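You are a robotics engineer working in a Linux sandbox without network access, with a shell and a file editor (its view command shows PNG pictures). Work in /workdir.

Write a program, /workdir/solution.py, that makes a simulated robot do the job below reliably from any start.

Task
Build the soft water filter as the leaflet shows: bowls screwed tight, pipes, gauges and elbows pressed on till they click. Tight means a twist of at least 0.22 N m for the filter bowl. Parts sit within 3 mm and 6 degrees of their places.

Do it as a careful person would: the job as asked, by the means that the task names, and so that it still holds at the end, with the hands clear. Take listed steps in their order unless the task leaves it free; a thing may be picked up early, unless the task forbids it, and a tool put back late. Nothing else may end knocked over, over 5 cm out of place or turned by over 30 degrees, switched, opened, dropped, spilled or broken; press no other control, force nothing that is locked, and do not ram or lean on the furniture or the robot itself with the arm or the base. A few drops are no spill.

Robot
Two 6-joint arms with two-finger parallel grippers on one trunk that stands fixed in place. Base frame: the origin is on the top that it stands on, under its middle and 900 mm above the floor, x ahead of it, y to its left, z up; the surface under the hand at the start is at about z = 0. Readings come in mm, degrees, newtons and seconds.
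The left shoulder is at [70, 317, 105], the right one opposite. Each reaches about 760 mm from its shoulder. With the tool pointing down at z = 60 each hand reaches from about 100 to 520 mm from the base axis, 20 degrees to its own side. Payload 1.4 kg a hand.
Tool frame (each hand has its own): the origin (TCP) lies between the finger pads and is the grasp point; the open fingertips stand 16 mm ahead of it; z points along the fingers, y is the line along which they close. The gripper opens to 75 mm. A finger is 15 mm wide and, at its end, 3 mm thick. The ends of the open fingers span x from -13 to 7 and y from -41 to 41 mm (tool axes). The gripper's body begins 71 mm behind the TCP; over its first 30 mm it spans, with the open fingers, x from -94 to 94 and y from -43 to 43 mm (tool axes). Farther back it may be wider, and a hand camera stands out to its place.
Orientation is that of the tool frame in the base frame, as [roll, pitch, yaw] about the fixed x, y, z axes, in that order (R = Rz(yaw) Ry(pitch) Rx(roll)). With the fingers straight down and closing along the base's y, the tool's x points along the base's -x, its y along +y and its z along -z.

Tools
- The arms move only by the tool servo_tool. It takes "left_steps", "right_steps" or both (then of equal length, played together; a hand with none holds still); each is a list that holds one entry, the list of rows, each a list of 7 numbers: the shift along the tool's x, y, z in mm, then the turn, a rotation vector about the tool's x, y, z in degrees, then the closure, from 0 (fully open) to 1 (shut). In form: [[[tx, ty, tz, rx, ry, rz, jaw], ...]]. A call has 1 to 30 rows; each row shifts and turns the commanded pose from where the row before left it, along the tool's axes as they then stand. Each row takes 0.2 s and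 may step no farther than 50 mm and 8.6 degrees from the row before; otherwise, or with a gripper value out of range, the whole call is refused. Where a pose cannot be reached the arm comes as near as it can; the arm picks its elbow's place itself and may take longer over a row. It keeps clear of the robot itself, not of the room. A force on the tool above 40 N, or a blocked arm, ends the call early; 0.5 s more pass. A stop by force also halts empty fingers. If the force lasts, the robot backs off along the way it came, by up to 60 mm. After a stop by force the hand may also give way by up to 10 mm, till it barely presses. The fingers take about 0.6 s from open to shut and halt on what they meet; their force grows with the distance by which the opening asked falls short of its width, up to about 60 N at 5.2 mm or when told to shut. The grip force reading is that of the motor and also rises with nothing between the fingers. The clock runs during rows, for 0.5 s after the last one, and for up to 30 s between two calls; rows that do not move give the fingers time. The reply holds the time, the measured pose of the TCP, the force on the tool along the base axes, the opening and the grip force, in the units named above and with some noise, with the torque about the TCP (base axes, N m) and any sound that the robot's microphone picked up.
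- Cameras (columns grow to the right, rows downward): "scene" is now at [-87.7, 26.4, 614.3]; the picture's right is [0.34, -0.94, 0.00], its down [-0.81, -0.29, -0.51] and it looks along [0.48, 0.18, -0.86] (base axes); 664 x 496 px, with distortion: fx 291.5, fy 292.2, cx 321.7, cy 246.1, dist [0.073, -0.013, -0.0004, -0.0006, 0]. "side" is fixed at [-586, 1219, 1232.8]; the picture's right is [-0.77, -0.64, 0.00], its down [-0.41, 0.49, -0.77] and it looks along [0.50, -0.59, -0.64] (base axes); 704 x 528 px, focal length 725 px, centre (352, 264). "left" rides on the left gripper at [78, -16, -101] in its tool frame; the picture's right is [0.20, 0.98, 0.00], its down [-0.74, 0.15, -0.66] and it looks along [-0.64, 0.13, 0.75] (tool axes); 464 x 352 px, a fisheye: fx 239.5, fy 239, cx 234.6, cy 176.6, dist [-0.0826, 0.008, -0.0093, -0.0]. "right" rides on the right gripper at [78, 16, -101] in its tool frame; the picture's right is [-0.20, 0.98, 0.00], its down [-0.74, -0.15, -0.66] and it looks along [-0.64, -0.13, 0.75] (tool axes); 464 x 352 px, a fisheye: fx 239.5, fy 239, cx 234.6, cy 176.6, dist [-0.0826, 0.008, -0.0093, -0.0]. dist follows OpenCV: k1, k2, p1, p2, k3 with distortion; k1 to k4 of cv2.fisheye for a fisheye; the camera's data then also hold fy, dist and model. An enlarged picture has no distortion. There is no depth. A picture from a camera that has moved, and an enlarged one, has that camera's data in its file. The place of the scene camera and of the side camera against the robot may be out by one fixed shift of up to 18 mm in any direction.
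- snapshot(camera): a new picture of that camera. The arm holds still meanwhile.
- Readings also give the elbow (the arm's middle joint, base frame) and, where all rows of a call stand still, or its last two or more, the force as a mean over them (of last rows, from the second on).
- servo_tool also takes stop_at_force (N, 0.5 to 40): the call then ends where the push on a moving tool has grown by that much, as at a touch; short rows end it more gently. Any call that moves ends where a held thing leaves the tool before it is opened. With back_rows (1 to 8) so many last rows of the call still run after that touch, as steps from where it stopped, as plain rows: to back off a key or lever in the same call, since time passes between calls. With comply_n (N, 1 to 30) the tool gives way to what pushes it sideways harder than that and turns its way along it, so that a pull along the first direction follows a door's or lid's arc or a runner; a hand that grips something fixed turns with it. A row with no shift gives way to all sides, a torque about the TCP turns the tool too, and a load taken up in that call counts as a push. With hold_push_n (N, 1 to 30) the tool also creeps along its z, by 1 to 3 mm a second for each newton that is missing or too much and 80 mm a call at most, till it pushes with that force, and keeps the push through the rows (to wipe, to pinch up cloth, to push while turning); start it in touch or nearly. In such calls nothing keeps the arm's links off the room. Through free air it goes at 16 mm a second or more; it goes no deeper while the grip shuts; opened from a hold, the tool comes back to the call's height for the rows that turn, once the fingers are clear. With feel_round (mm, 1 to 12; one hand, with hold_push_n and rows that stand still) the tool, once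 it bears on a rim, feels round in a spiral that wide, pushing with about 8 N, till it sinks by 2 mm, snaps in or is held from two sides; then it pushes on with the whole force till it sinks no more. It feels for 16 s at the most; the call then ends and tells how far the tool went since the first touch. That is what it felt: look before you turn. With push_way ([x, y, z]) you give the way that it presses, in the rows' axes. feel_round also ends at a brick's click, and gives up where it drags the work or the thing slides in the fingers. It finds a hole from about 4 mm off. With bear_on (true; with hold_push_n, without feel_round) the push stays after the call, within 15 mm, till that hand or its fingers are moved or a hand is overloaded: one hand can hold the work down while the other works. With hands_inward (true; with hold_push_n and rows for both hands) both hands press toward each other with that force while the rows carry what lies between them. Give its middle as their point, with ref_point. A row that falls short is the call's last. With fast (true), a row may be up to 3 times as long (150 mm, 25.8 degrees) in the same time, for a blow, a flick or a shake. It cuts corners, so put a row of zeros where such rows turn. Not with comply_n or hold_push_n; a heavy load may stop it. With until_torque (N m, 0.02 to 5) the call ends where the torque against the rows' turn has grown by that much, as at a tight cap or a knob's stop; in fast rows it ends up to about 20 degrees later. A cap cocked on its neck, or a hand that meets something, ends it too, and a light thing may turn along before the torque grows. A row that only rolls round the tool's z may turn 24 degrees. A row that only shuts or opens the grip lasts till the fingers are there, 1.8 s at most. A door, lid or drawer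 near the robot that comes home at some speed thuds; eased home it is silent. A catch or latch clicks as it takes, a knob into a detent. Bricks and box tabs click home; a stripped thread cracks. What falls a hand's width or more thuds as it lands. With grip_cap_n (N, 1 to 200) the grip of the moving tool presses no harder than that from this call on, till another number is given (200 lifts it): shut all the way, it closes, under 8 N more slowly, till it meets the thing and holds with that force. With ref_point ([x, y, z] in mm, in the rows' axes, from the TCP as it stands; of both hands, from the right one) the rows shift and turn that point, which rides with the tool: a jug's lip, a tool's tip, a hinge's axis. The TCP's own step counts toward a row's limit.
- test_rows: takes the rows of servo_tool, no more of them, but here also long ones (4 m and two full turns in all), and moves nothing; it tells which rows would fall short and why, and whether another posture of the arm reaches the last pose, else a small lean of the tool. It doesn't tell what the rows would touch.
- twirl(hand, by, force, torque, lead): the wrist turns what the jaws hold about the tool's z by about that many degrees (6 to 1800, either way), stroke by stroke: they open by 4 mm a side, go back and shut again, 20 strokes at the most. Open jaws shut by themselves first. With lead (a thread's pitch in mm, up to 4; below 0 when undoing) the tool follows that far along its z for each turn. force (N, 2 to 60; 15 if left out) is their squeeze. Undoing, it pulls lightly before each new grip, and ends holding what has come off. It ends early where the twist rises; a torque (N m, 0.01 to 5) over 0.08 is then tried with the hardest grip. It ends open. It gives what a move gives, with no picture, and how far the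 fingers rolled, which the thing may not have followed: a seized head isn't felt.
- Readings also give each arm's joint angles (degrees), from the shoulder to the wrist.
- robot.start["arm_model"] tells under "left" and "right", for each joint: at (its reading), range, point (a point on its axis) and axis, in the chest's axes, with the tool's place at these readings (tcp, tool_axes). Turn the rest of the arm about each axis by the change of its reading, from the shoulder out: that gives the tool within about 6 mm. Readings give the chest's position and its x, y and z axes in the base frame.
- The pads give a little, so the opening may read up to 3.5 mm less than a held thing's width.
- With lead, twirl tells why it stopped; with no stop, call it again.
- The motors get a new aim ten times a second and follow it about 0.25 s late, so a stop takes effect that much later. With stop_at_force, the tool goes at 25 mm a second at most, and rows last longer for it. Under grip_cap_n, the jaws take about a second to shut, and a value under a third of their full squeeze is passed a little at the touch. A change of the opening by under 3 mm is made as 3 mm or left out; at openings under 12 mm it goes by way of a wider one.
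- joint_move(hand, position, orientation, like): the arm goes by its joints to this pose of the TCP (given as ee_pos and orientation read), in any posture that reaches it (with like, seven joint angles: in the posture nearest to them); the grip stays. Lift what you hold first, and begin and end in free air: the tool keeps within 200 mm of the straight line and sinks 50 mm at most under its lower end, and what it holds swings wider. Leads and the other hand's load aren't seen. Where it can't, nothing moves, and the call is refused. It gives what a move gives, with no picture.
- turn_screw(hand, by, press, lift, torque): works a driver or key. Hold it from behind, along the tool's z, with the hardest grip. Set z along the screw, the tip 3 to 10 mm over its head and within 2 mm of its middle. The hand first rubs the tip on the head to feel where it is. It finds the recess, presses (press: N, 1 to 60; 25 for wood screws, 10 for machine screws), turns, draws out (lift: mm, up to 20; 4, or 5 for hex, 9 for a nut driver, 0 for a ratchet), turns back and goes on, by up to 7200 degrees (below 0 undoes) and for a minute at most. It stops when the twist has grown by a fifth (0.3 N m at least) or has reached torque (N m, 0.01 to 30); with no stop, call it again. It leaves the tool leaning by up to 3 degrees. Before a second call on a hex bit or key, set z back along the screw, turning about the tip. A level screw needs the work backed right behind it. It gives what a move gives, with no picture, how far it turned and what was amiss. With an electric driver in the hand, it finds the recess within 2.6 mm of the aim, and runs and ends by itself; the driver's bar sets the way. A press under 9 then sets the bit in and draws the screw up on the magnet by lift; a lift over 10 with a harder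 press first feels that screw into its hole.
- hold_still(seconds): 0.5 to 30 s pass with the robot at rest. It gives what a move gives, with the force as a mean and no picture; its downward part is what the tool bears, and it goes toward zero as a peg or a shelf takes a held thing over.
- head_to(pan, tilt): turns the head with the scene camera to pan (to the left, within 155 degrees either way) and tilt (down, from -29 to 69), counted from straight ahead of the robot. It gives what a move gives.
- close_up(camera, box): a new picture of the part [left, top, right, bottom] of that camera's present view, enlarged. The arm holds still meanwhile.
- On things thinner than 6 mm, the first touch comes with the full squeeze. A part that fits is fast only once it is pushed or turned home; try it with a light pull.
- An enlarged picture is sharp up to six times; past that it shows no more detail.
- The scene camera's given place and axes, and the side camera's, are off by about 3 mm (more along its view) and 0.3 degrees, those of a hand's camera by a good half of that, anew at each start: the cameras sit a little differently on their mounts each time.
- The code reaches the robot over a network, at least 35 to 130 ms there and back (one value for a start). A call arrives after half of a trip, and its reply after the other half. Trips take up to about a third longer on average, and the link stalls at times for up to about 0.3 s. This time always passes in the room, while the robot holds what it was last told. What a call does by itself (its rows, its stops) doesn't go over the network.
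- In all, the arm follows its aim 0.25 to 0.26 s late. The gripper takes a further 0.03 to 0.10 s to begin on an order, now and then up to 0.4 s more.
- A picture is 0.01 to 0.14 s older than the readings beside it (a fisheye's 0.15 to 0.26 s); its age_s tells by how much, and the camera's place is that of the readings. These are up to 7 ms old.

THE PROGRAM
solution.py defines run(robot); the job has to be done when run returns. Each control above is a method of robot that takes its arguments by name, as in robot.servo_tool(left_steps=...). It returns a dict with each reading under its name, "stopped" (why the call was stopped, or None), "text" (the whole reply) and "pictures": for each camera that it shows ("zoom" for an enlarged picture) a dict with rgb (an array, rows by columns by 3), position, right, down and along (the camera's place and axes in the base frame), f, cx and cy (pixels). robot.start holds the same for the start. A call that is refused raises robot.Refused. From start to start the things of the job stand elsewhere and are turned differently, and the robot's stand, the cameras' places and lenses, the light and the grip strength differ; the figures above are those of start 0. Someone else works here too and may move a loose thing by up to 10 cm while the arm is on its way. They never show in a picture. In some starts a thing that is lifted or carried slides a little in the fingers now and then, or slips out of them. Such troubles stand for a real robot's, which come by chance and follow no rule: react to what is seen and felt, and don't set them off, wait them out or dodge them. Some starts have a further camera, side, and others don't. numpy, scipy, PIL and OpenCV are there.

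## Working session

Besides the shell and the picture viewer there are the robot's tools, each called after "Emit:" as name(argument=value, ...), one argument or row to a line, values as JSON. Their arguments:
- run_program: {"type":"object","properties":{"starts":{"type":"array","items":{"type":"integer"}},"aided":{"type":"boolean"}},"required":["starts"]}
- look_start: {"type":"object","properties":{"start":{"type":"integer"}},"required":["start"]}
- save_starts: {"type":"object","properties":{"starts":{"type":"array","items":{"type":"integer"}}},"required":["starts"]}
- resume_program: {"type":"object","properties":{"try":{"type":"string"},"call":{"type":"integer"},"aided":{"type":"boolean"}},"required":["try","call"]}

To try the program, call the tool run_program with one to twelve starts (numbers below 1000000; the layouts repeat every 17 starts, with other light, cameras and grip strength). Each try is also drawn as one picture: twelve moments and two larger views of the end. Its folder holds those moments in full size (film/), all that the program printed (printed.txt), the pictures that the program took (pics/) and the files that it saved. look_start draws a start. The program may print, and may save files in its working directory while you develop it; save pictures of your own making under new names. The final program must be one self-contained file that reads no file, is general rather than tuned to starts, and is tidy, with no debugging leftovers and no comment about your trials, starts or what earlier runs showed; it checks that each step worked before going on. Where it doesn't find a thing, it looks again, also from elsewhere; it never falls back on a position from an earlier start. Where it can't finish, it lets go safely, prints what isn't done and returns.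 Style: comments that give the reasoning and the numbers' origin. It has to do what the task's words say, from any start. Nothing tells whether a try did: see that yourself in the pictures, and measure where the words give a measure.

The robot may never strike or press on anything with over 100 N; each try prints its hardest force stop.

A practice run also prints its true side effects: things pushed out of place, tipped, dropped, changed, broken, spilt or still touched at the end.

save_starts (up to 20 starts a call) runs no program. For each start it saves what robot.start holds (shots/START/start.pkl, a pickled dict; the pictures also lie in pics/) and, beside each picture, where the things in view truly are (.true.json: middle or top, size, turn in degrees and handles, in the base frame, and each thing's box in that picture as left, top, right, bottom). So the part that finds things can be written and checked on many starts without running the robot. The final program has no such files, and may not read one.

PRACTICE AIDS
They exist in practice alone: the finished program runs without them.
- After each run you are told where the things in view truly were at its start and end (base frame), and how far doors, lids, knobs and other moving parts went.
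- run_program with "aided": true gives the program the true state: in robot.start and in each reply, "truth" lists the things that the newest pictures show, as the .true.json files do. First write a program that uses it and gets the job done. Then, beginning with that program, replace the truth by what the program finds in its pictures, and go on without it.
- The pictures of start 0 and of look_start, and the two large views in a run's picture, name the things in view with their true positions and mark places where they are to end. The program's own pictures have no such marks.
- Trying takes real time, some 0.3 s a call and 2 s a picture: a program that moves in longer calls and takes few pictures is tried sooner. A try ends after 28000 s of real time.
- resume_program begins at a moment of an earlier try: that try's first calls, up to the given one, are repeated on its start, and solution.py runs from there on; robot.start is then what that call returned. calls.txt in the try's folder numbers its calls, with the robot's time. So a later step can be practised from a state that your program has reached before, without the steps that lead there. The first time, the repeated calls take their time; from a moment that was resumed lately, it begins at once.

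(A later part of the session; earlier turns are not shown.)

Emit:
run_program(
  starts=[112,113,114,115,116,117,118,119,120,121,122,123],
)

```text
start 112: the program ran to its end; ended at 1989 s after 1216 calls; force stops 0; side effects: none; picture: runs/050_start112/film.png
truly, at the start (base frame, mm): filter block middle [308.0, 189.0, 35.0], turned -91.0 degrees; sealing ring middle [305.0, -146.0, 19.0], turned -91.0 degrees; sediment cartridge middle [330.0, 488.0, 47.0], turned -91.0 degrees; sealing ring middle [303.0, -231.0, 19.0], turned -91.0 degrees; carbon cartridge middle [333.0, 573.0, 47.0], turned -91.0 degrees; sealing ring middle [403.0, -234.0, 19.0], turned -91.0 degrees; resin cartridge middle [328.0, 403.0, 47.0], turned -91.0 degrees; filter bowl middle [423.0, 401.0, 55.0], turned -91.0 degrees; filter bowl middle [425.0, 486.0, 55.0], turned -91.0 degrees; filter bowl middle [427.0, 571.0, 55.0], turned -91.0 degrees; inlet elbow middle [232.0, 568.0, 26.0], turned -91.0 degrees; outlet elbow middle [213.0, -227.0, 26.0], turned -91.0 degrees; pressure gauge middle [231.0, 491.0, 27.0], turned -91.0 degrees; link pipe middle [229.0, 413.0, 25.0], turned -91.0 degrees; pressure gauge middle [215.0, -149.0, 27.0], turned -91.0 degrees; link pipe middle [405.0, -144.0, 25.0], turned -91.0 degrees
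truly, at the end (base frame, mm): filter block middle [308.0, 190.0, 35.0], turned -92.0 degrees; sealing ring middle [342.0, 279.0, 42.0], turned -16.0 degrees; sediment cartridge middle [342.0, 278.0, 77.0], turned -124.0 degrees; sealing ring middle [341.0, 188.0, 42.0], turned -75.0 degrees; carbon cartridge middle [340.0, 189.0, 77.0], turned -107.0 degrees; sealing ring middle [337.0, 98.0, 42.0], turned -18.0 degrees; resin cartridge middle [337.0, 98.0, 77.0], turned -137.0 degrees; filter bowl middle [340.0, 189.0, 90.0], turned -115.0 degrees; filter bowl middle [338.0, 99.0, 90.0], turned -117.0 degrees; filter bowl middle [343.0, 279.0, 90.0], turned -127.0 degrees; inlet elbow middle [266.0, 338.0, 56.0], turned -92.0 degrees; outlet elbow middle [258.0, 43.0, 56.0], turned -91.0 degrees; pressure gauge middle [259.0, 93.0, 57.0], turned -92.0 degrees; link pipe middle [263.0, 235.0, 55.0], turned -91.0 degrees; pressure gauge middle [265.0, 289.0, 57.0], turned -93.0 degrees; link pipe middle [261.0, 147.0, 55.0], turned -91.0 degrees
The filter is built.

start 113: the program ran to its end; ended at 1929 s after 1181 calls; force stops 0; side effects: none; picture: runs/050_start113/film.png
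truly, at the start (base frame, mm): filter block middle [335.0, 180.0, 35.0], turned -90.0 degrees; sealing ring middle [340.0, -155.0, 19.0], turned -90.0 degrees; sediment cartridge middle [350.0, 480.0, 47.0], turned -90.0 degrees; sealing ring middle [340.0, -240.0, 19.0], turned -90.0 degrees; carbon cartridge middle [350.0, 565.0, 47.0], turned -90.0 degrees; sealing ring middle [440.0, -240.0, 19.0], turned -90.0 degrees; resin cartridge middle [350.0, 395.0, 47.0], turned -90.0 degrees; filter bowl middle [445.0, 395.0, 55.0], turned -90.0 degrees; filter bowl middle [445.0, 480.0, 55.0], turned -90.0 degrees; filter bowl middle [445.0, 565.0, 55.0], turned -90.0 degrees; inlet elbow middle [250.0, 558.0, 26.0], turned -90.0 degrees; outlet elbow middle [250.0, -238.0, 26.0], turned -90.0 degrees; pressure gauge middle [250.0, 480.0, 27.0], turned -90.0 degrees; link pipe middle [250.0, 402.0, 25.0], turned -90.0 degrees; pressure gauge middle [250.0, -160.0, 27.0], turned -90.0 degrees; link pipe middle [440.0, -150.0, 25.0], turned -90.0 degrees
truly, at the end (base frame, mm): filter block middle [335.0, 181.0, 35.0], turned -90.0 degrees; sealing ring middle [366.0, 272.0, 42.0], turned -25.0 degrees; sediment cartridge middle [367.0, 271.0, 77.0], turned -135.0 degrees; sealing ring middle [368.0, 180.0, 42.0], turned -45.0 degrees; carbon cartridge middle [367.0, 182.0, 77.0], turned -105.0 degrees; sealing ring middle [366.0, 90.0, 42.0], turned -14.0 degrees; resin cartridge middle [367.0, 91.0, 77.0], turned -150.0 degrees; filter bowl middle [367.0, 91.0, 90.0], turned -117.0 degrees; filter bowl middle [367.0, 181.0, 90.0], turned -116.0 degrees; filter bowl middle [367.0, 271.0, 90.0], turned -87.0 degrees; inlet elbow middle [289.0, 329.0, 56.0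], turned -90.0 degrees; outlet elbow middle [289.0, 34.0, 56.0], turned -90.0 degrees; pressure gauge middle [289.0, 83.0, 57.0], turned -90.0 degrees; link pipe middle [289.0, 225.0, 55.0], turned -90.0 degrees; pressure gauge middle [289.0, 279.0, 57.0], turned -90.0 degrees; link pipe middle [289.0, 137.0, 55.0], turned -90.0 degrees
sediment bowl: the bowl is not where it was
The filter is built.

start 114: the program ran to its end; ended at 2011 s after 1169 calls; force stops 0; side effects: none; picture: runs/050_start114/film.png
truly, at the start (base frame, mm): filter block middle [318.0, 188.0, 35.0], turned -91.0 degrees; sealing ring middle [314.0, -147.0, 19.0], turned -91.0 degrees; sediment cartridge middle [340.0, 488.0, 47.0], turned -91.0 degrees; sealing ring middle [312.0, -232.0, 19.0], turned -91.0 degrees; carbon cartridge middle [342.0, 573.0, 47.0], turned -91.0 degrees; sealing ring middle [412.0, -234.0, 19.0], turned -91.0 degrees; resin cartridge middle [338.0, 403.0, 47.0], turned -91.0 degrees; filter bowl middle [433.0, 400.0, 55.0], turned -91.0 degrees; filter bowl middle [435.0, 485.0, 55.0], turned -91.0 degrees; filter bowl middle [437.0, 570.0, 55.0], turned -91.0 degrees; inlet elbow middle [242.0, 567.0, 26.0], turned -91.0 degrees; outlet elbow middle [222.0, -227.0, 26.0], turned -91.0 degrees; pressure gauge middle [240.0, 490.0, 27.0], turned -91.0 degrees; link pipe middle [238.0, 412.0, 25.0], turned -91.0 degrees; pressure gauge middle [224.0, -150.0, 27.0], turned -91.0 degrees; link pipe middle [415.0, -144.0, 25.0], turned -91.0 degrees
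truly, at the end (base frame, mm): filter block middle [318.0, 189.0, 35.0], turned -91.0 degrees; sealing ring middle [353.0, 278.0, 42.0], turned -18.0 degrees; sediment cartridge middle [352.0, 278.0, 77.0], turned -121.0 degrees; sealing ring middle [349.0, 189.0, 42.0], turned -30.0 degrees; carbon cartridge middle [351.0, 188.0, 77.0], turned -107.0 degrees; sealing ring middle [348.0, 98.0, 42.0], turned -16.0 degrees; resin cartridge middle [348.0, 97.0, 77.0], turned -127.0 degrees; filter bowl middle [350.0, 188.0, 90.0], turned -118.0 degrees; filter bowl middle [348.0, 98.0, 90.0], turned -116.0 degrees; filter bowl middle [353.0, 278.0, 90.0], turned -131.0 degrees; inlet elbow middle [276.0, 337.0, 56.0], turned -92.0 degrees; outlet elbow middle [269.0, 42.0, 56.0], turned -91.0 degrees; pressure gauge middle [270.0, 92.0, 57.0], turned -92.0 degrees; link pipe middle [273.0, 234.0, 55.0], turned -91.0 degrees; pressure gauge middle [275.0, 288.0, 57.0], turned -93.0 degrees; link pipe middle [271.0, 146.0, 55.0], turned -91.0 degrees
resin cartridge: the left arm was stopped: stopped in row 9 (left hand): the held thing left the tool; the commanded pose is now the measured one
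The filter is built.

start 115: the program ran to its end; ended at 1931 s after 1077 calls; force stops 0; side effects: none; picture: runs/050_start115/film.png
truly, at the start (base frame, mm): filter block middle [287.0, 182.0, 35.0], turned -89.0 degrees; sealing ring middle [297.0, -153.0, 19.0], turned -89.0 degrees; sediment cartridge middle [298.0, 482.0, 47.0], turned -89.0 degrees; sealing ring middle [298.0, -238.0, 19.0], turned -89.0 degrees; carbon cartridge middle [296.0, 567.0, 47.0], turned -89.0 degrees; sealing ring middle [398.0, -236.0, 19.0], turned -89.0 degrees; resin cartridge middle [299.0, 397.0, 47.0], turned -89.0 degrees; filter bowl middle [394.0, 399.0, 55.0], turned -89.0 degrees; filter bowl middle [393.0, 484.0, 55.0], turned -89.0 degrees; filter bowl middle [391.0, 569.0, 55.0], turned -89.0 degrees; inlet elbow middle [196.0, 558.0, 26.0], turned -89.0 degrees; outlet elbow middle [208.0, -237.0, 26.0], turned -89.0 degrees; pressure gauge middle [198.0, 481.0, 27.0], turned -89.0 degrees; link pipe middle [199.0, 403.0, 25.0], turned -89.0 degrees; pressure gauge middle [207.0, -159.0, 27.0], turned -89.0 degrees; link pipe middle [397.0, -146.0, 25.0], turned -89.0 degrees
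truly, at the end (base frame, mm): filter block middle [287.0, 183.0, 35.0], turned -89.0 degrees; sealing ring middle [317.0, 274.0, 42.0], turned -18.0 degrees; sediment cartridge middle [319.0, 274.0, 77.0], turned -134.0 degrees; sealing ring middle [319.0, 183.0, 42.0], turned -47.0 degrees; carbon cartridge middle [319.0, 184.0, 77.0], turned -119.0 degrees; sealing ring middle [320.0, 92.0, 42.0], turned -17.0 degrees; resin cartridge middle [321.0, 94.0, 77.0], turned -164.0 degrees; filter bowl middle [320.0, 93.0, 90.0], turned -117.0 degrees; filter bowl middle [319.0, 183.0, 90.0], turned -115.0 degrees; filter bowl middle [318.0, 273.0, 90.0], turned -146.0 degrees; inlet elbow middle [239.0, 330.0, 56.0], turned -89.0 degrees; outlet elbow middle [243.0, 35.0, 56.0], turned -89.0 degrees; pressure gauge middle [243.0, 85.0, 57.0], turned -88.0 degrees; link pipe middle [241.0, 227.0, 55.0], turned -89.0 degrees; pressure gauge middle [240.0, 281.0, 57.0], turned -89.0 degrees; link pipe middle [242.0, 139.0, 55.0], turned -89.0 degrees
The filter is built.

start 116: the program ran to its end; ended at 1920 s after 1104 calls; force stops 0; side effects: none; picture: runs/050_start116/film.png
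truly, at the start (base frame, mm): filter block middle [335.0, 180.0, 35.0], turned -90.0 degrees; sealing ring middle [340.0, -155.0, 19.0], turned -90.0 degrees; sediment cartridge middle [350.0, 480.0, 47.0], turned -90.0 degrees; sealing ring middle [340.0, -240.0, 19.0], turned -90.0 degrees; carbon cartridge middle [350.0, 565.0, 47.0], turned -90.0 degrees; sealing ring middle [440.0, -240.0, 19.0], turned -90.0 degrees; resin cartridge middle [350.0, 395.0, 47.0], turned -90.0 degrees; filter bowl middle [445.0, 395.0, 55.0], turned -90.0 degrees; filter bowl middle [445.0, 480.0, 55.0], turned -90.0 degrees; filter bowl middle [445.0, 565.0, 55.0], turned -90.0 degrees; inlet elbow middle [250.0, 558.0, 26.0], turned -90.0 degrees; outlet elbow middle [250.0, -238.0, 26.0], turned -90.0 degrees; pressure gauge middle [250.0, 480.0, 27.0], turned -90.0 degrees; link pipe middle [250.0, 402.0, 25.0], turned -90.0 degrees; pressure gauge middle [250.0, -160.0, 27.0], turned -90.0 degrees; link pipe middle [440.0, -150.0, 25.0], turned -90.0 degrees
truly, at the end (base frame, mm): filter block middle [335.0, 180.0, 35.0], turned -90.0 degrees; sealing ring middle [367.0, 271.0, 42.0], turned -15.0 degrees; sediment cartridge middle [368.0, 271.0, 77.0], turned -120.0 degrees; sealing ring middle [368.0, 180.0, 42.0], turned -44.0 degrees; carbon cartridge middle [367.0, 180.0, 77.0], turned -105.0 degrees; sealing ring middle [367.0, 90.0, 42.0], turned -15.0 degrees; resin cartridge middle [367.0, 91.0, 77.0], turned -135.0 degrees; filter bowl middle [367.0, 90.0, 90.0], turned -116.0 degrees; filter bowl middle [367.0, 180.0, 90.0], turned -119.0 degrees; filter bowl middle [368.0, 270.0, 90.0], turned -135.0 degrees; inlet elbow middle [290.0, 328.0, 56.0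], turned -90.0 degrees; outlet elbow middle [289.0, 33.0, 56.0], turned -90.0 degrees; pressure gauge middle [289.0, 82.0, 57.0], turned -90.0 degrees; link pipe middle [290.0, 224.0, 55.0], turned -90.0 degrees; pressure gauge middle [290.0, 278.0, 57.0], turned -91.0 degrees; link pipe middle [289.0, 136.0, 55.0], turned -90.0 degrees
The filter is built.

start 117: the program ran to its end; ended at 1949 s after 1134 calls; force stops 0; side effects: none; picture: runs/050_start117/film.png
truly, at the start (base frame, mm): filter block middle [335.0, 180.0, 35.0], turned -90.0 degrees; sealing ring middle [340.0, -155.0, 19.0], turned -90.0 degrees; sediment cartridge middle [350.0, 480.0, 47.0], turned -90.0 degrees; sealing ring middle [340.0, -240.0, 19.0], turned -90.0 degrees; carbon cartridge middle [350.0, 565.0, 47.0], turned -90.0 degrees; sealing ring middle [440.0, -240.0, 19.0], turned -90.0 degrees; resin cartridge middle [350.0, 395.0, 47.0], turned -90.0 degrees; filter bowl middle [445.0, 395.0, 55.0], turned -90.0 degrees; filter bowl middle [445.0, 480.0, 55.0], turned -90.0 degrees; filter bowl middle [445.0, 565.0, 55.0], turned -90.0 degrees; inlet elbow middle [250.0, 558.0, 26.0], turned -90.0 degrees; outlet elbow middle [250.0, -238.0, 26.0], turned -90.0 degrees; pressure gauge middle [250.0, 480.0, 27.0], turned -90.0 degrees; link pipe middle [250.0, 402.0, 25.0], turned -90.0 degrees; pressure gauge middle [250.0, -160.0, 27.0], turned -90.0 degrees; link pipe middle [440.0, -150.0, 25.0], turned -90.0 degrees
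truly, at the end (base frame, mm): filter block middle [334.0, 180.0, 35.0], turned -90.0 degrees; sealing ring middle [366.0, 272.0, 42.0], turned -30.0 degrees; sediment cartridge middle [366.0, 269.0, 77.0], turned -135.0 degrees; sealing ring middle [366.0, 180.0, 42.0], turned -43.0 degrees; carbon cartridge middle [366.0, 179.0, 77.0], turned -120.0 degrees; sealing ring middle [365.0, 90.0, 42.0], turned -16.0 degrees; resin cartridge middle [366.0, 90.0, 77.0], turned -150.0 degrees; filter bowl middle [366.0, 90.0, 90.0], turned -118.0 degrees; filter bowl middle [366.0, 180.0, 90.0], turned -118.0 degrees; filter bowl middle [366.0, 270.0, 90.0], turned -159.0 degrees; inlet elbow middle [288.0, 327.0, 56.0], turned -90.0 degrees; outlet elbow middle [288.0, 32.0, 56.0], turned -90.0 degrees; pressure gauge middle [288.0, 82.0, 57.0], turned -88.0 degrees; link pipe middle [288.0, 224.0, 55.0], turned -90.0 degrees; pressure gauge middle [288.0, 278.0, 57.0], turned -91.0 degrees; link pipe middle [288.0, 136.0, 55.0], turned -90.0 degrees
The filter is built.

start 118: the program ran to its end; ended at 1922 s after 1106 calls; force stops 0; side effects: none; picture: runs/050_start118/film.png
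truly, at the start (base frame, mm): filter block middle [300.0, 187.0, 35.0], turned -92.0 degrees; sealing ring middle [295.0, -148.0, 19.0], turned -92.0 degrees; sediment cartridge middle [324.0, 486.0, 47.0], turned -92.0 degrees; sealing ring middle [292.0, -233.0, 19.0], turned -92.0 degrees; carbon cartridge middle [327.0, 571.0, 47.0], turned -92.0 degrees; sealing ring middle [392.0, -236.0, 19.0], turned -92.0 degrees; resin cartridge middle [321.0, 401.0, 47.0], turned -92.0 degrees; filter bowl middle [416.0, 398.0, 55.0], turned -92.0 degrees; filter bowl middle [419.0, 483.0, 55.0], turned -92.0 degrees; filter bowl middle [422.0, 568.0, 55.0], turned -92.0 degrees; inlet elbow middle [227.0, 567.0, 26.0], turned -92.0 degrees; outlet elbow middle [202.0, -228.0, 26.0], turned -92.0 degrees; pressure gauge middle [224.0, 489.0, 27.0], turned -92.0 degrees; link pipe middle [222.0, 411.0, 25.0], turned -92.0 degrees; pressure gauge middle [204.0, -150.0, 27.0], turned -92.0 degrees; link pipe middle [395.0, -146.0, 25.0], turned -92.0 degrees
truly, at the end (base frame, mm): filter block middle [301.0, 187.0, 35.0], turned -92.0 degrees; sealing ring middle [335.0, 277.0, 42.0], turned -22.0 degrees; sediment cartridge middle [335.0, 276.0, 77.0], turned -125.0 degrees; sealing ring middle [333.0, 185.0, 42.0], turned -78.0 degrees; carbon cartridge middle [332.0, 186.0, 77.0], turned -107.0 degrees; sealing ring middle [329.0, 95.0, 42.0], turned -20.0 degrees; resin cartridge middle [329.0, 96.0, 77.0], turned -152.0 degrees; filter bowl middle [330.0, 96.0, 90.0], turned -122.0 degrees; filter bowl middle [333.0, 186.0, 90.0], turned -130.0 degrees; filter bowl middle [336.0, 276.0, 90.0], turned -132.0 degrees; inlet elbow middle [259.0, 336.0, 56.0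], turned -92.0 degrees; outlet elbow middle [250.0, 41.0, 56.0], turned -91.0 degrees; pressure gauge middle [252.0, 91.0, 57.0], turned -92.0 degrees; link pipe middle [256.0, 232.0, 55.0], turned -92.0 degrees; pressure gauge middle [258.0, 286.0, 57.0], turned -92.0 degrees; link pipe middle [253.0, 144.0, 55.0], turned -91.0 degrees
sediment bowl: the left hand does not get to its place
The filter is built.

start 119: the program ran to its end; ended at 1929 s after 1104 calls; force stops 0; side effects: none; picture: runs/050_start119/film.png
truly, at the start (base frame, mm): filter block middle [301.0, 186.0, 35.0], turned -89.0 degrees; sealing ring middle [312.0, -148.0, 19.0], turned -89.0 degrees; sediment cartridge middle [310.0, 487.0, 47.0], turned -89.0 degrees; sealing ring middle [313.0, -233.0, 19.0], turned -89.0 degrees; carbon cartridge middle [308.0, 572.0, 47.0], turned -89.0 degrees; sealing ring middle [413.0, -232.0, 19.0], turned -89.0 degrees; resin cartridge middle [312.0, 402.0, 47.0], turned -89.0 degrees; filter bowl middle [407.0, 403.0, 55.0], turned -89.0 degrees; filter bowl middle [405.0, 488.0, 55.0], turned -89.0 degrees; filter bowl middle [403.0, 573.0, 55.0], turned -89.0 degrees; inlet elbow middle [209.0, 562.0, 26.0], turned -89.0 degrees; outlet elbow middle [223.0, -233.0, 26.0], turned -89.0 degrees; pressure gauge middle [210.0, 485.0, 27.0], turned -89.0 degrees; link pipe middle [211.0, 407.0, 25.0], turned -89.0 degrees; pressure gauge middle [222.0, -155.0, 27.0], turned -89.0 degrees; link pipe middle [412.0, -142.0, 25.0], turned -89.0 degrees
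truly, at the end (base frame, mm): filter block middle [301.0, 187.0, 35.0], turned -89.0 degrees; sealing ring middle [332.0, 279.0, 42.0], turned -15.0 degrees; sediment cartridge middle [331.0, 278.0, 77.0], turned -121.0 degrees; sealing ring middle [334.0, 187.0, 42.0], turned -59.0 degrees; carbon cartridge middle [333.0, 188.0, 77.0], turned -119.0 degrees; sealing ring middle [334.0, 97.0, 42.0], turned -12.0 degrees; resin cartridge middle [334.0, 98.0, 77.0], turned -134.0 degrees; filter bowl middle [333.0, 188.0, 90.0], turned -114.0 degrees; filter bowl middle [335.0, 98.0, 90.0], turned -128.0 degrees; filter bowl middle [332.0, 278.0, 90.0], turned -127.0 degrees; inlet elbow middle [253.0, 334.0, 56.0], turned -89.0 degrees; outlet elbow middle [258.0, 39.0, 56.0], turned -89.0 degrees; pressure gauge middle [257.0, 88.0, 57.0], turned -89.0 degrees; link pipe middle [254.0, 230.0, 55.0], turned -89.0 degrees; pressure gauge middle [254.0, 284.0, 57.0], turned -91.0 degrees; link pipe middle [256.0, 142.0, 55.0], turned -89.0 degrees
truly, parts that move: starch trigger turns from 0 (shut) to 20 (open) degrees: -0 at the start, -0 to -0 on the way, -0 at the end
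The filter is built.

start 120: the program ran to its end; ended at 1948 s after 1123 calls; force stops 0; side effects: none; picture: runs/050_start120/film.png
truly, at the start (base frame, mm): filter block middle [331.0, 182.0, 35.0], turned -90.0 degrees; sealing ring middle [335.0, -153.0, 19.0], turned -90.0 degrees; sediment cartridge middle [346.0, 482.0, 47.0], turned -90.0 degrees; sealing ring middle [335.0, -238.0, 19.0], turned -90.0 degrees; carbon cartridge middle [346.0, 567.0, 47.0], turned -90.0 degrees; sealing ring middle [435.0, -238.0, 19.0], turned -90.0 degrees; resin cartridge middle [346.0, 397.0, 47.0], turned -90.0 degrees; filter bowl middle [441.0, 397.0, 55.0], turned -90.0 degrees; filter bowl middle [441.0, 482.0, 55.0], turned -90.0 degrees; filter bowl middle [441.0, 567.0, 55.0], turned -90.0 degrees; inlet elbow middle [246.0, 560.0, 26.0], turned -90.0 degrees; outlet elbow middle [245.0, -235.0, 26.0], turned -90.0 degrees; pressure gauge middle [246.0, 482.0, 27.0], turned -90.0 degrees; link pipe middle [246.0, 404.0, 25.0], turned -90.0 degrees; pressure gauge middle [245.0, -158.0, 27.0], turned -90.0 degrees; link pipe middle [435.0, -148.0, 25.0], turned -90.0 degrees
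truly, at the end (base frame, mm): filter block middle [331.0, 183.0, 35.0], turned -90.0 degrees; sealing ring middle [362.0, 274.0, 42.0], turned -31.0 degrees; sediment cartridge middle [363.0, 272.0, 77.0], turned -135.0 degrees; sealing ring middle [363.0, 183.0, 42.0], turned -59.0 degrees; carbon cartridge middle [362.0, 183.0, 77.0], turned -120.0 degrees; sealing ring middle [362.0, 91.0, 42.0], turned -15.0 degrees; resin cartridge middle [362.0, 92.0, 77.0], turned -150.0 degrees; filter bowl middle [363.0, 182.0, 90.0], turned -115.0 degrees; filter bowl middle [362.0, 92.0, 90.0], turned -134.0 degrees; filter bowl middle [363.0, 272.0, 90.0], turned -135.0 degrees; inlet elbow middle [285.0, 330.0, 56.0], turned -90.0 degrees; outlet elbow middle [284.0, 35.0, 56.0], turned -90.0 degrees; pressure gauge middle [284.0, 85.0, 57.0], turned -91.0 degrees; link pipe middle [285.0, 227.0, 55.0], turned -90.0 degrees; pressure gauge middle [285.0, 281.0, 57.0], turned -90.0 degrees; link pipe middle [285.0, 139.0, 55.0], turned -90.0 degrees
inlet elbow: the left arm was stopped: stopped in row 5 (left hand): the held thing left the tool; the commanded pose is now the measured one
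The filter is built.

start 121: the program ran to its end; ended at 2074 s after 1174 calls; force stops 0; side effects: none; picture: runs/050_start121/film.png
truly, at the start (base frame, mm): filter block middle [326.0, 192.0, 35.0], turned -90.0 degrees; sealing ring middle [330.0, -143.0, 19.0], turned -90.0 degrees; sediment cartridge middle [343.0, 492.0, 47.0], turned -90.0 degrees; sealing ring middle [329.0, -228.0, 19.0], turned -90.0 degrees; carbon cartridge middle [343.0, 577.0, 47.0], turned -90.0 degrees; sealing ring middle [429.0, -228.0, 19.0], turned -90.0 degrees; resin cartridge middle [342.0, 407.0, 47.0], turned -90.0 degrees; filter bowl middle [437.0, 407.0, 55.0], turned -90.0 degrees; filter bowl middle [438.0, 492.0, 55.0], turned -90.0 degrees; filter bowl middle [438.0, 577.0, 55.0], turned -90.0 degrees; inlet elbow middle [243.0, 570.0, 26.0], turned -90.0 degrees; outlet elbow middle [239.0, -225.0, 26.0], turned -90.0 degrees; pressure gauge middle [243.0, 493.0, 27.0], turned -90.0 degrees; link pipe middle [242.0, 415.0, 25.0], turned -90.0 degrees; pressure gauge middle [240.0, -147.0, 27.0], turned -90.0 degrees; link pipe middle [430.0, -138.0, 25.0], turned -90.0 degrees
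truly, at the end (base frame, mm): filter block middle [326.0, 192.0, 35.0], turned -90.0 degrees; sealing ring middle [357.0, 283.0, 42.0], turned -30.0 degrees; sediment cartridge middle [358.0, 282.0, 77.0], turned -120.0 degrees; sealing ring middle [360.0, 192.0, 42.0], turned -61.0 degrees; carbon cartridge middle [357.0, 192.0, 77.0], turned -105.0 degrees; sealing ring middle [358.0, 103.0, 42.0], turned -21.0 degrees; resin cartridge middle [357.0, 102.0, 77.0], turned -138.0 degrees; filter bowl middle [358.0, 192.0, 90.0], turned -118.0 degrees; filter bowl middle [357.0, 102.0, 90.0], turned -119.0 degrees; filter bowl middle [359.0, 282.0, 90.0], turned -119.0 degrees; inlet elbow middle [281.0, 340.0, 56.0], turned -91.0 degrees; outlet elbow middle [279.0, 45.0, 56.0], turned -90.0 degrees; pressure gauge middle [279.0, 95.0, 57.0], turned -91.0 degrees; link pipe middle [280.0, 237.0, 55.0], turned -90.0 degrees; pressure gauge middle [281.0, 291.0, 57.0], turned -92.0 degrees; link pipe middle [280.0, 149.0, 55.0], turned -90.0 degrees
inlet elbow: the left arm was stopped: stopped in row 9 (left hand): the held thing left the tool; the commanded pose is now the measured one
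The filter is built.

start 122: the program ran to its end; ended at 1929 s after 1130 calls; force stops 0; side effects: none; picture: runs/050_start122/film.png
truly, at the start (base frame, mm): filter block middle [335.0, 180.0, 35.0], turned -90.0 degrees; sealing ring middle [340.0, -155.0, 19.0], turned -90.0 degrees; sediment cartridge middle [350.0, 480.0, 47.0], turned -90.0 degrees; sealing ring middle [340.0, -240.0, 19.0], turned -90.0 degrees; carbon cartridge middle [350.0, 565.0, 47.0], turned -90.0 degrees; sealing ring middle [440.0, -240.0, 19.0], turned -90.0 degrees; resin cartridge middle [350.0, 395.0, 47.0], turned -90.0 degrees; filter bowl middle [445.0, 395.0, 55.0], turned -90.0 degrees; filter bowl middle [445.0, 480.0, 55.0], turned -90.0 degrees; filter bowl middle [445.0, 565.0, 55.0], turned -90.0 degrees; inlet elbow middle [250.0, 558.0, 26.0], turned -90.0 degrees; outlet elbow middle [250.0, -238.0, 26.0], turned -90.0 degrees; pressure gauge middle [250.0, 480.0, 27.0], turned -90.0 degrees; link pipe middle [250.0, 402.0, 25.0], turned -90.0 degrees; pressure gauge middle [250.0, -160.0, 27.0], turned -90.0 degrees; link pipe middle [440.0, -150.0, 25.0], turned -90.0 degrees
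truly, at the end (base frame, mm): filter block middle [336.0, 181.0, 35.0], turned -90.0 degrees; sealing ring middle [367.0, 271.0, 42.0], turned -15.0 degrees; sediment cartridge middle [368.0, 271.0, 77.0], turned -120.0 degrees; sealing ring middle [369.0, 179.0, 42.0], turned -30.0 degrees; carbon cartridge middle [368.0, 180.0, 77.0], turned -120.0 degrees; sealing ring middle [367.0, 90.0, 42.0], turned -10.0 degrees; resin cartridge middle [367.0, 90.0, 77.0], turned -135.0 degrees; filter bowl middle [368.0, 91.0, 90.0], turned -117.0 degrees; filter bowl middle [368.0, 181.0, 90.0], turned -116.0 degrees; filter bowl middle [368.0, 271.0, 90.0], turned -135.0 degrees; inlet elbow middle [290.0, 328.0, 56.0], turned -90.0 degrees; outlet elbow middle [290.0, 33.0, 56.0], turned -90.0 degrees; pressure gauge middle [290.0, 83.0, 57.0], turned -90.0 degrees; link pipe middle [290.0, 225.0, 55.0], turned -90.0 degrees; pressure gauge middle [290.0, 279.0, 57.0], turned -93.0 degrees; link pipe middle [290.0, 137.0, 55.0], turned -90.0 degrees
The filter is built.

start 123: the program ran to its end; ended at 2129 s after 1295 calls; force stops 0; side effects: none; picture: runs/050_start123/film.png
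truly, at the start (base frame, mm): filter block middle [335.0, 180.0, 35.0], turned -90.0 degrees; sealing ring middle [340.0, -155.0, 19.0], turned -90.0 degrees; sediment cartridge middle [350.0, 480.0, 47.0], turned -90.0 degrees; sealing ring middle [340.0, -240.0, 19.0], turned -90.0 degrees; carbon cartridge middle [350.0, 565.0, 47.0], turned -90.0 degrees; sealing ring middle [440.0, -240.0, 19.0], turned -90.0 degrees; resin cartridge middle [350.0, 395.0, 47.0], turned -90.0 degrees; filter bowl middle [445.0, 395.0, 55.0], turned -90.0 degrees; filter bowl middle [445.0, 480.0, 55.0], turned -90.0 degrees; filter bowl middle [445.0, 565.0, 55.0], turned -90.0 degrees; inlet elbow middle [250.0, 558.0, 26.0], turned -90.0 degrees; outlet elbow middle [250.0, -238.0, 26.0], turned -90.0 degrees; pressure gauge middle [250.0, 480.0, 27.0], turned -90.0 degrees; link pipe middle [250.0, 402.0, 25.0], turned -90.0 degrees; pressure gauge middle [250.0, -160.0, 27.0], turned -90.0 degrees; link pipe middle [440.0, -150.0, 25.0], turned -90.0 degrees
truly, at the end (base frame, mm): filter block middle [335.0, 181.0, 35.0], turned -90.0 degrees; sealing ring middle [367.0, 272.0, 42.0], turned -31.0 degrees; sediment cartridge middle [367.0, 271.0, 77.0], turned -120.0 degrees; sealing ring middle [367.0, 180.0, 42.0], turned -46.0 degrees; carbon cartridge middle [367.0, 181.0, 77.0], turned -105.0 degrees; sealing ring middle [366.0, 90.0, 42.0], turned -15.0 degrees; resin cartridge middle [367.0, 91.0, 77.0], turned -135.0 degrees; filter bowl middle [367.0, 181.0, 90.0], turned -109.0 degrees; filter bowl middle [367.0, 91.0, 90.0], turned -134.0 degrees; filter bowl middle [367.0, 271.0, 90.0], turned -149.0 degrees; inlet elbow middle [289.0, 328.0, 56.0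], turned -91.0 degrees; outlet elbow middle [289.0, 33.0, 56.0], turned -90.0 degrees; pressure gauge middle [289.0, 83.0, 57.0], turned -91.0 degrees; link pipe middle [289.0, 225.0, 55.0], turned -90.0 degrees; pressure gauge middle [289.0, 279.0, 57.0], turned -91.0 degrees; link pipe middle [289.0, 137.0, 55.0], turned -90.0 degrees
inlet elbow: the left arm was stopped: stopped in row 11 (left hand): the held thing left the tool; the commanded pose is now the measured one
The filter is built.
```

View /workdir/runs/050_start113/film.png

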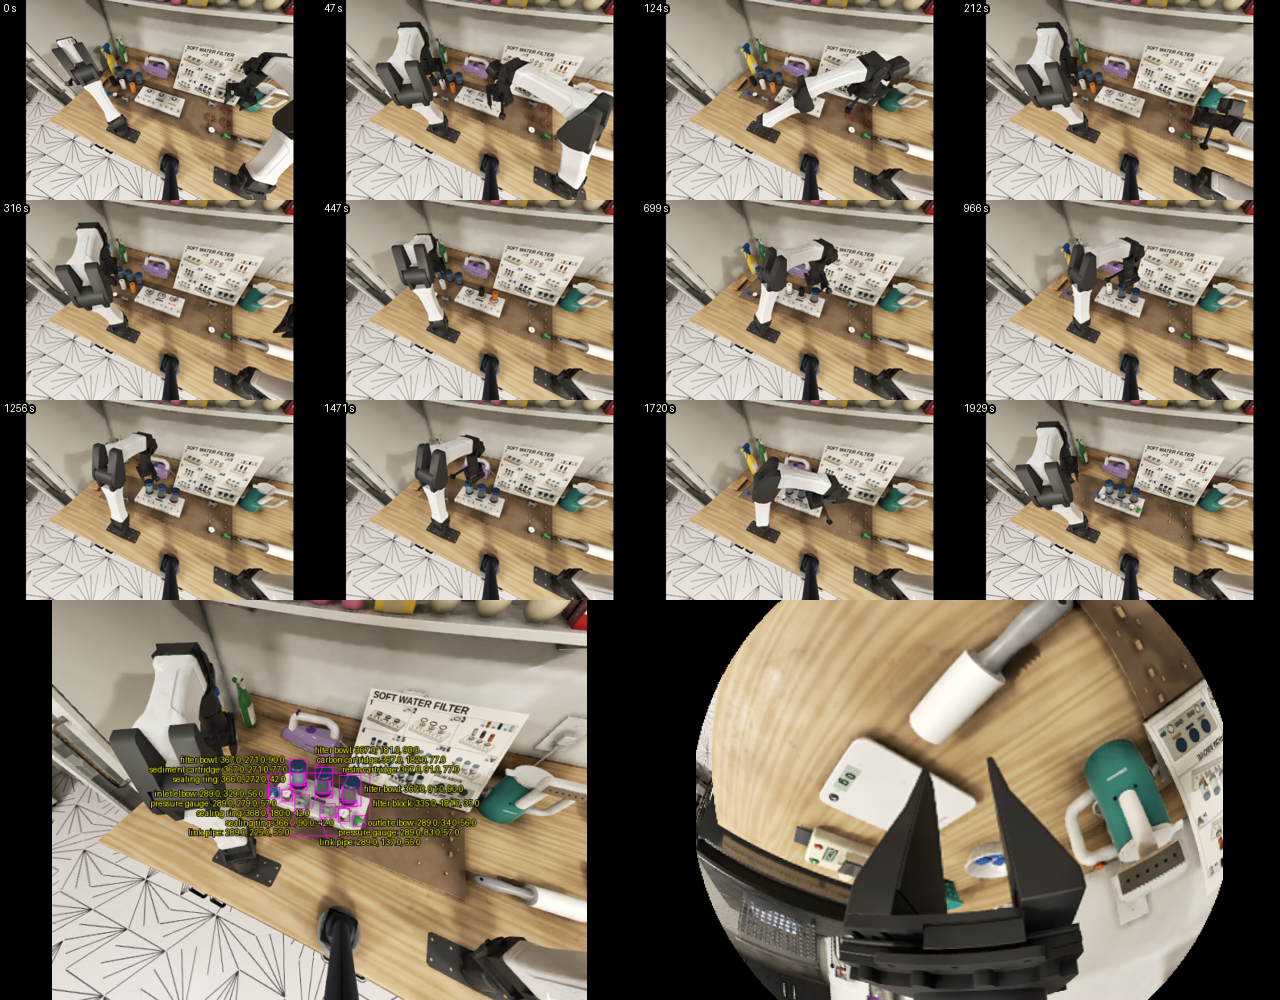

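```bash
cd /workdir; ls runs/050_start113 runs/050_start113/film; grep -n -i -E "twirl|until_torque|torque" runs/050_start113/calls.txt | head -40; grep -n -i -E "tight|twist" solution.py | head -40
```

```text
runs/050_start113:
calls.txt
film
film.png
pics
printed.txt
solution.py

runs/050_start113/film:
00_0s.png
01_47s.png
02_124s.png
03_212s.png
04_316s.png
05_447s.png
06_699s.png
07_966s.png
08_1256s.png
09_1471s.png
10_1720s.png
11_1929s.png
943:    def twist(self):
1079:        self.fast = False  # whether the part has clicked home or is screwed tight
1080:        self.done, self.twists, self.tries, self.cost = False, [], 0, 0.0
2245:        """Turns the gripped bowl on, pressing lightly, till the wrist's way ends or it is tight.
2247:        Once the bowl meets the ring, the twist grows by 0.012 N m a degree. The reading includes
2252:            free = np.median([0.08] + seat.twists)
2253:            count = 1 if arm.twist > free + 0.08 else 3
2260:                seat.twists.append(arm.twist)
2261:            seat.fast = arm.twist > free + 0.33
```

```bash
cd /workdir; sed -n 935,950p solution.py; sed -n 2238,2310p solution.py; sed -n 500,520p runs/050_start113/calls.txt | cut -c1-260
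```

```text
        return self.reading[self.side + "_width"]

    @property
    def touching(self):
        """Whether the hand bears on something; friction alone reads less than 6 N."""
        return np.linalg.norm(self.reading[self.side + "_force"]) > 6

    @property
    def twist(self):
        """The torque on the tool about the vertical."""
        return self.reading[self.side + "_wrist_torque"][2]

    def send(self, rows, aims, **options):
        """Plays rows. aims: the commanded joint angles before the first of them and after each."""
        try:
            reply = self.robot.servo_tool(**{self.side + "_steps": [rows]}, **options)
            turned = spun(axis, -angle) @ inverse(axis) @ tool
            if not space.option(turned, (SCREW_GRIP.width + 13, SCREW_GRIP.width), 5):
                break
            tools.append(turned)
        return tools

    def stroke(self, seat, start):
        """Turns the gripped bowl on, pressing lightly, till the wrist's way ends or it is tight.

        Once the bowl meets the ring, the twist grows by 0.012 N m a degree. The reading includes
        the wrist's friction, so 0.33 N m are asked beyond what it reads while the bowl runs free.
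        """
        arm, tools = seat.plan.arm, self.circling(seat, start)
        while tools and not seat.fast:
            free = np.median([0.08] + seat.twists)
            count = 1 if arm.twist > free + 0.08 else 3
            path = [arm.joints]
            for tool in tools[:count]:
                path.append(arm.nearest(tool, path[-1]))
            arm.follow(path[1:], 25, arm.stretch(path[-1], 3, arm.held[:3, 3]), pause=1)
            tools = tools[count:]
            if seat.part.frame[2, 3] > self.bench.place_of(seat)[2, 3] + 2.5:
                seat.twists.append(arm.twist)
            seat.fast = arm.twist > free + 0.33
        arm.move(arm.tool, 5)

    def screw(self, seat):
        """Takes a new grip on the bowl, as far anticlockwise as pays, and turns it on."""
        arm, axis = seat.plan.arm, self.bench.place_of(seat)
        upright = pose((*axis[:2, 3], seat.part.frame[2, 3]), turn(heading(axis[:3, 3] - arm.base) * UP))
        starts = [spun(upright, angle) @ SCREW_GRIP.frame for angle in (80, 60, 40, 20)]
        start = max(starts, key=lambda tool: len(self.circling(seat, tool)))
        arm.set_fingers(SCREW_GRIP.width + 14)
        if arm.tool[2, 3] < start[2, 3] + 10:  # still round the bowl
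            path = [arm.joints]
            for tool in self.circling(seat, raised(start, 2))[::-1]:
                if difference(tool, arm.tool)[5] > 0:
                    path.append(arm.nearest(tool, path[-1]))
            arm.follow(path, 35, pause=0)
        else:
            self.travel(arm, self.over(start, seat.part))
        arm.settle(start, 1)
        self.grasp_seated(arm, SCREW_GRIP)
        self.stroke(seat, start)
        self.release(arm)

    def flatten(self, seat):
        """A ring that hangs askew has its high side on the neck's rim, and a gap at its low side.

        The shut fingers push the low side in, which frees the high side, and then press that down.
        """
        bench, ring = self.bench, seat.part
        place = bench.place_of(seat)[:3, 3]
        frame = pose(place, turn((heading(ring.frame[:3, 2]) - 90) * UP))  # y points to the low side
        start = 39 + np.linalg.norm((ring.frame[:3, 3] - place)[:2])
        # (y, height) of the fingertips, which together are 6 mm thick; the ring's radius is 29.
        stations = [(start, 36), (start, 2.5), (28.5, 2.5), (35, 2.5), (35, 36),
                    (-27, 36), (-27, 22), (-27, 6), (-29, 36)]
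        ways = []
        for arm, yaw, pitch in itertools.product(bench.arms, (0, 180), (0, 8, 15, 22, 30)):
            space = Space(bench, arm, ring)
            tools = [frame @ Grip(height, 2, yaw, pitch, 0, y).frame for y, height in stations]
            options = [space.option(tools[number], (0, 0), 20) for number in (1, 6)]
            if all(options):
                ways.append((sum(option.cost for option in options), arm, tools))
        if not ways:
            raise Trouble("the ring cannot be pressed down")
        _, arm, tools = min(ways, key=lambda way: way[0])
        self.travel(arm, tools[0])
        arm.set_fingers(0, 15)
        bench.sight_block(arm)
        for number, tool in enumerate(tools):
            if number in (2, 7):  # in touch with the ring
500 877.0 s servo_tool
501 878.7 s servo_tool
502 880.5 s servo_tool
503 882.5 s servo_tool
504 884.2 s servo_tool
505 886.0 s servo_tool
506 888.0 s servo_tool
507 890.0 s servo_tool
508 891.9 s servo_tool
509 893.7 s servo_tool
510 895.2 s servo_tool
511 896.4 s servo_tool
512 898.0 s servo_tool
513 898.0 s snapshot
514 898.2 s close_up
515 901.0 s servo_tool
516 907.9 s servo_tool
517 909.2 s servo_tool
518 911.0 s servo_tool
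519 912.2 s servo_tool
520 913.7 s servo_tool
```

```bash
cd /workdir; for s in 112 113 114 115 116 117 118 119 120 121 122 123; do echo "== $s"; cat runs/050_start$s/printed.txt | cut -c1-200; grep -c -i click runs/050_start$s/calls.txt; grep -i -E "thud|crack" runs/050_start$s/calls.txt | cut -c1-200; done; cmp solution.py runs/050_start113/solution.py && echo same
```

```text
== 112
The filter is built.
0
== 113
sediment bowl: the bowl is not where it was
The filter is built.
0
== 114
resin cartridge: the left arm was stopped: stopped in row 9 (left hand): the held thing left the tool; the commanded pose is now the measured one
The filter is built.
0
== 115
The filter is built.
0
== 116
The filter is built.
0
== 117
The filter is built.
0
== 118
sediment bowl: the left hand does not get to its place
The filter is built.
0
== 119
The filter is built.
0
== 120
inlet elbow: the left arm was stopped: stopped in row 5 (left hand): the held thing left the tool; the commanded pose is now the measured one
The filter is built.
0
== 121
inlet elbow: the left arm was stopped: stopped in row 9 (left hand): the held thing left the tool; the commanded pose is now the measured one
The filter is built.
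0
== 122
The filter is built.
0
== 123
inlet elbow: the left arm was stopped: stopped in row 11 (left hand): the held thing left the tool; the commanded pose is now the measured one
The filter is built.
0
same
```

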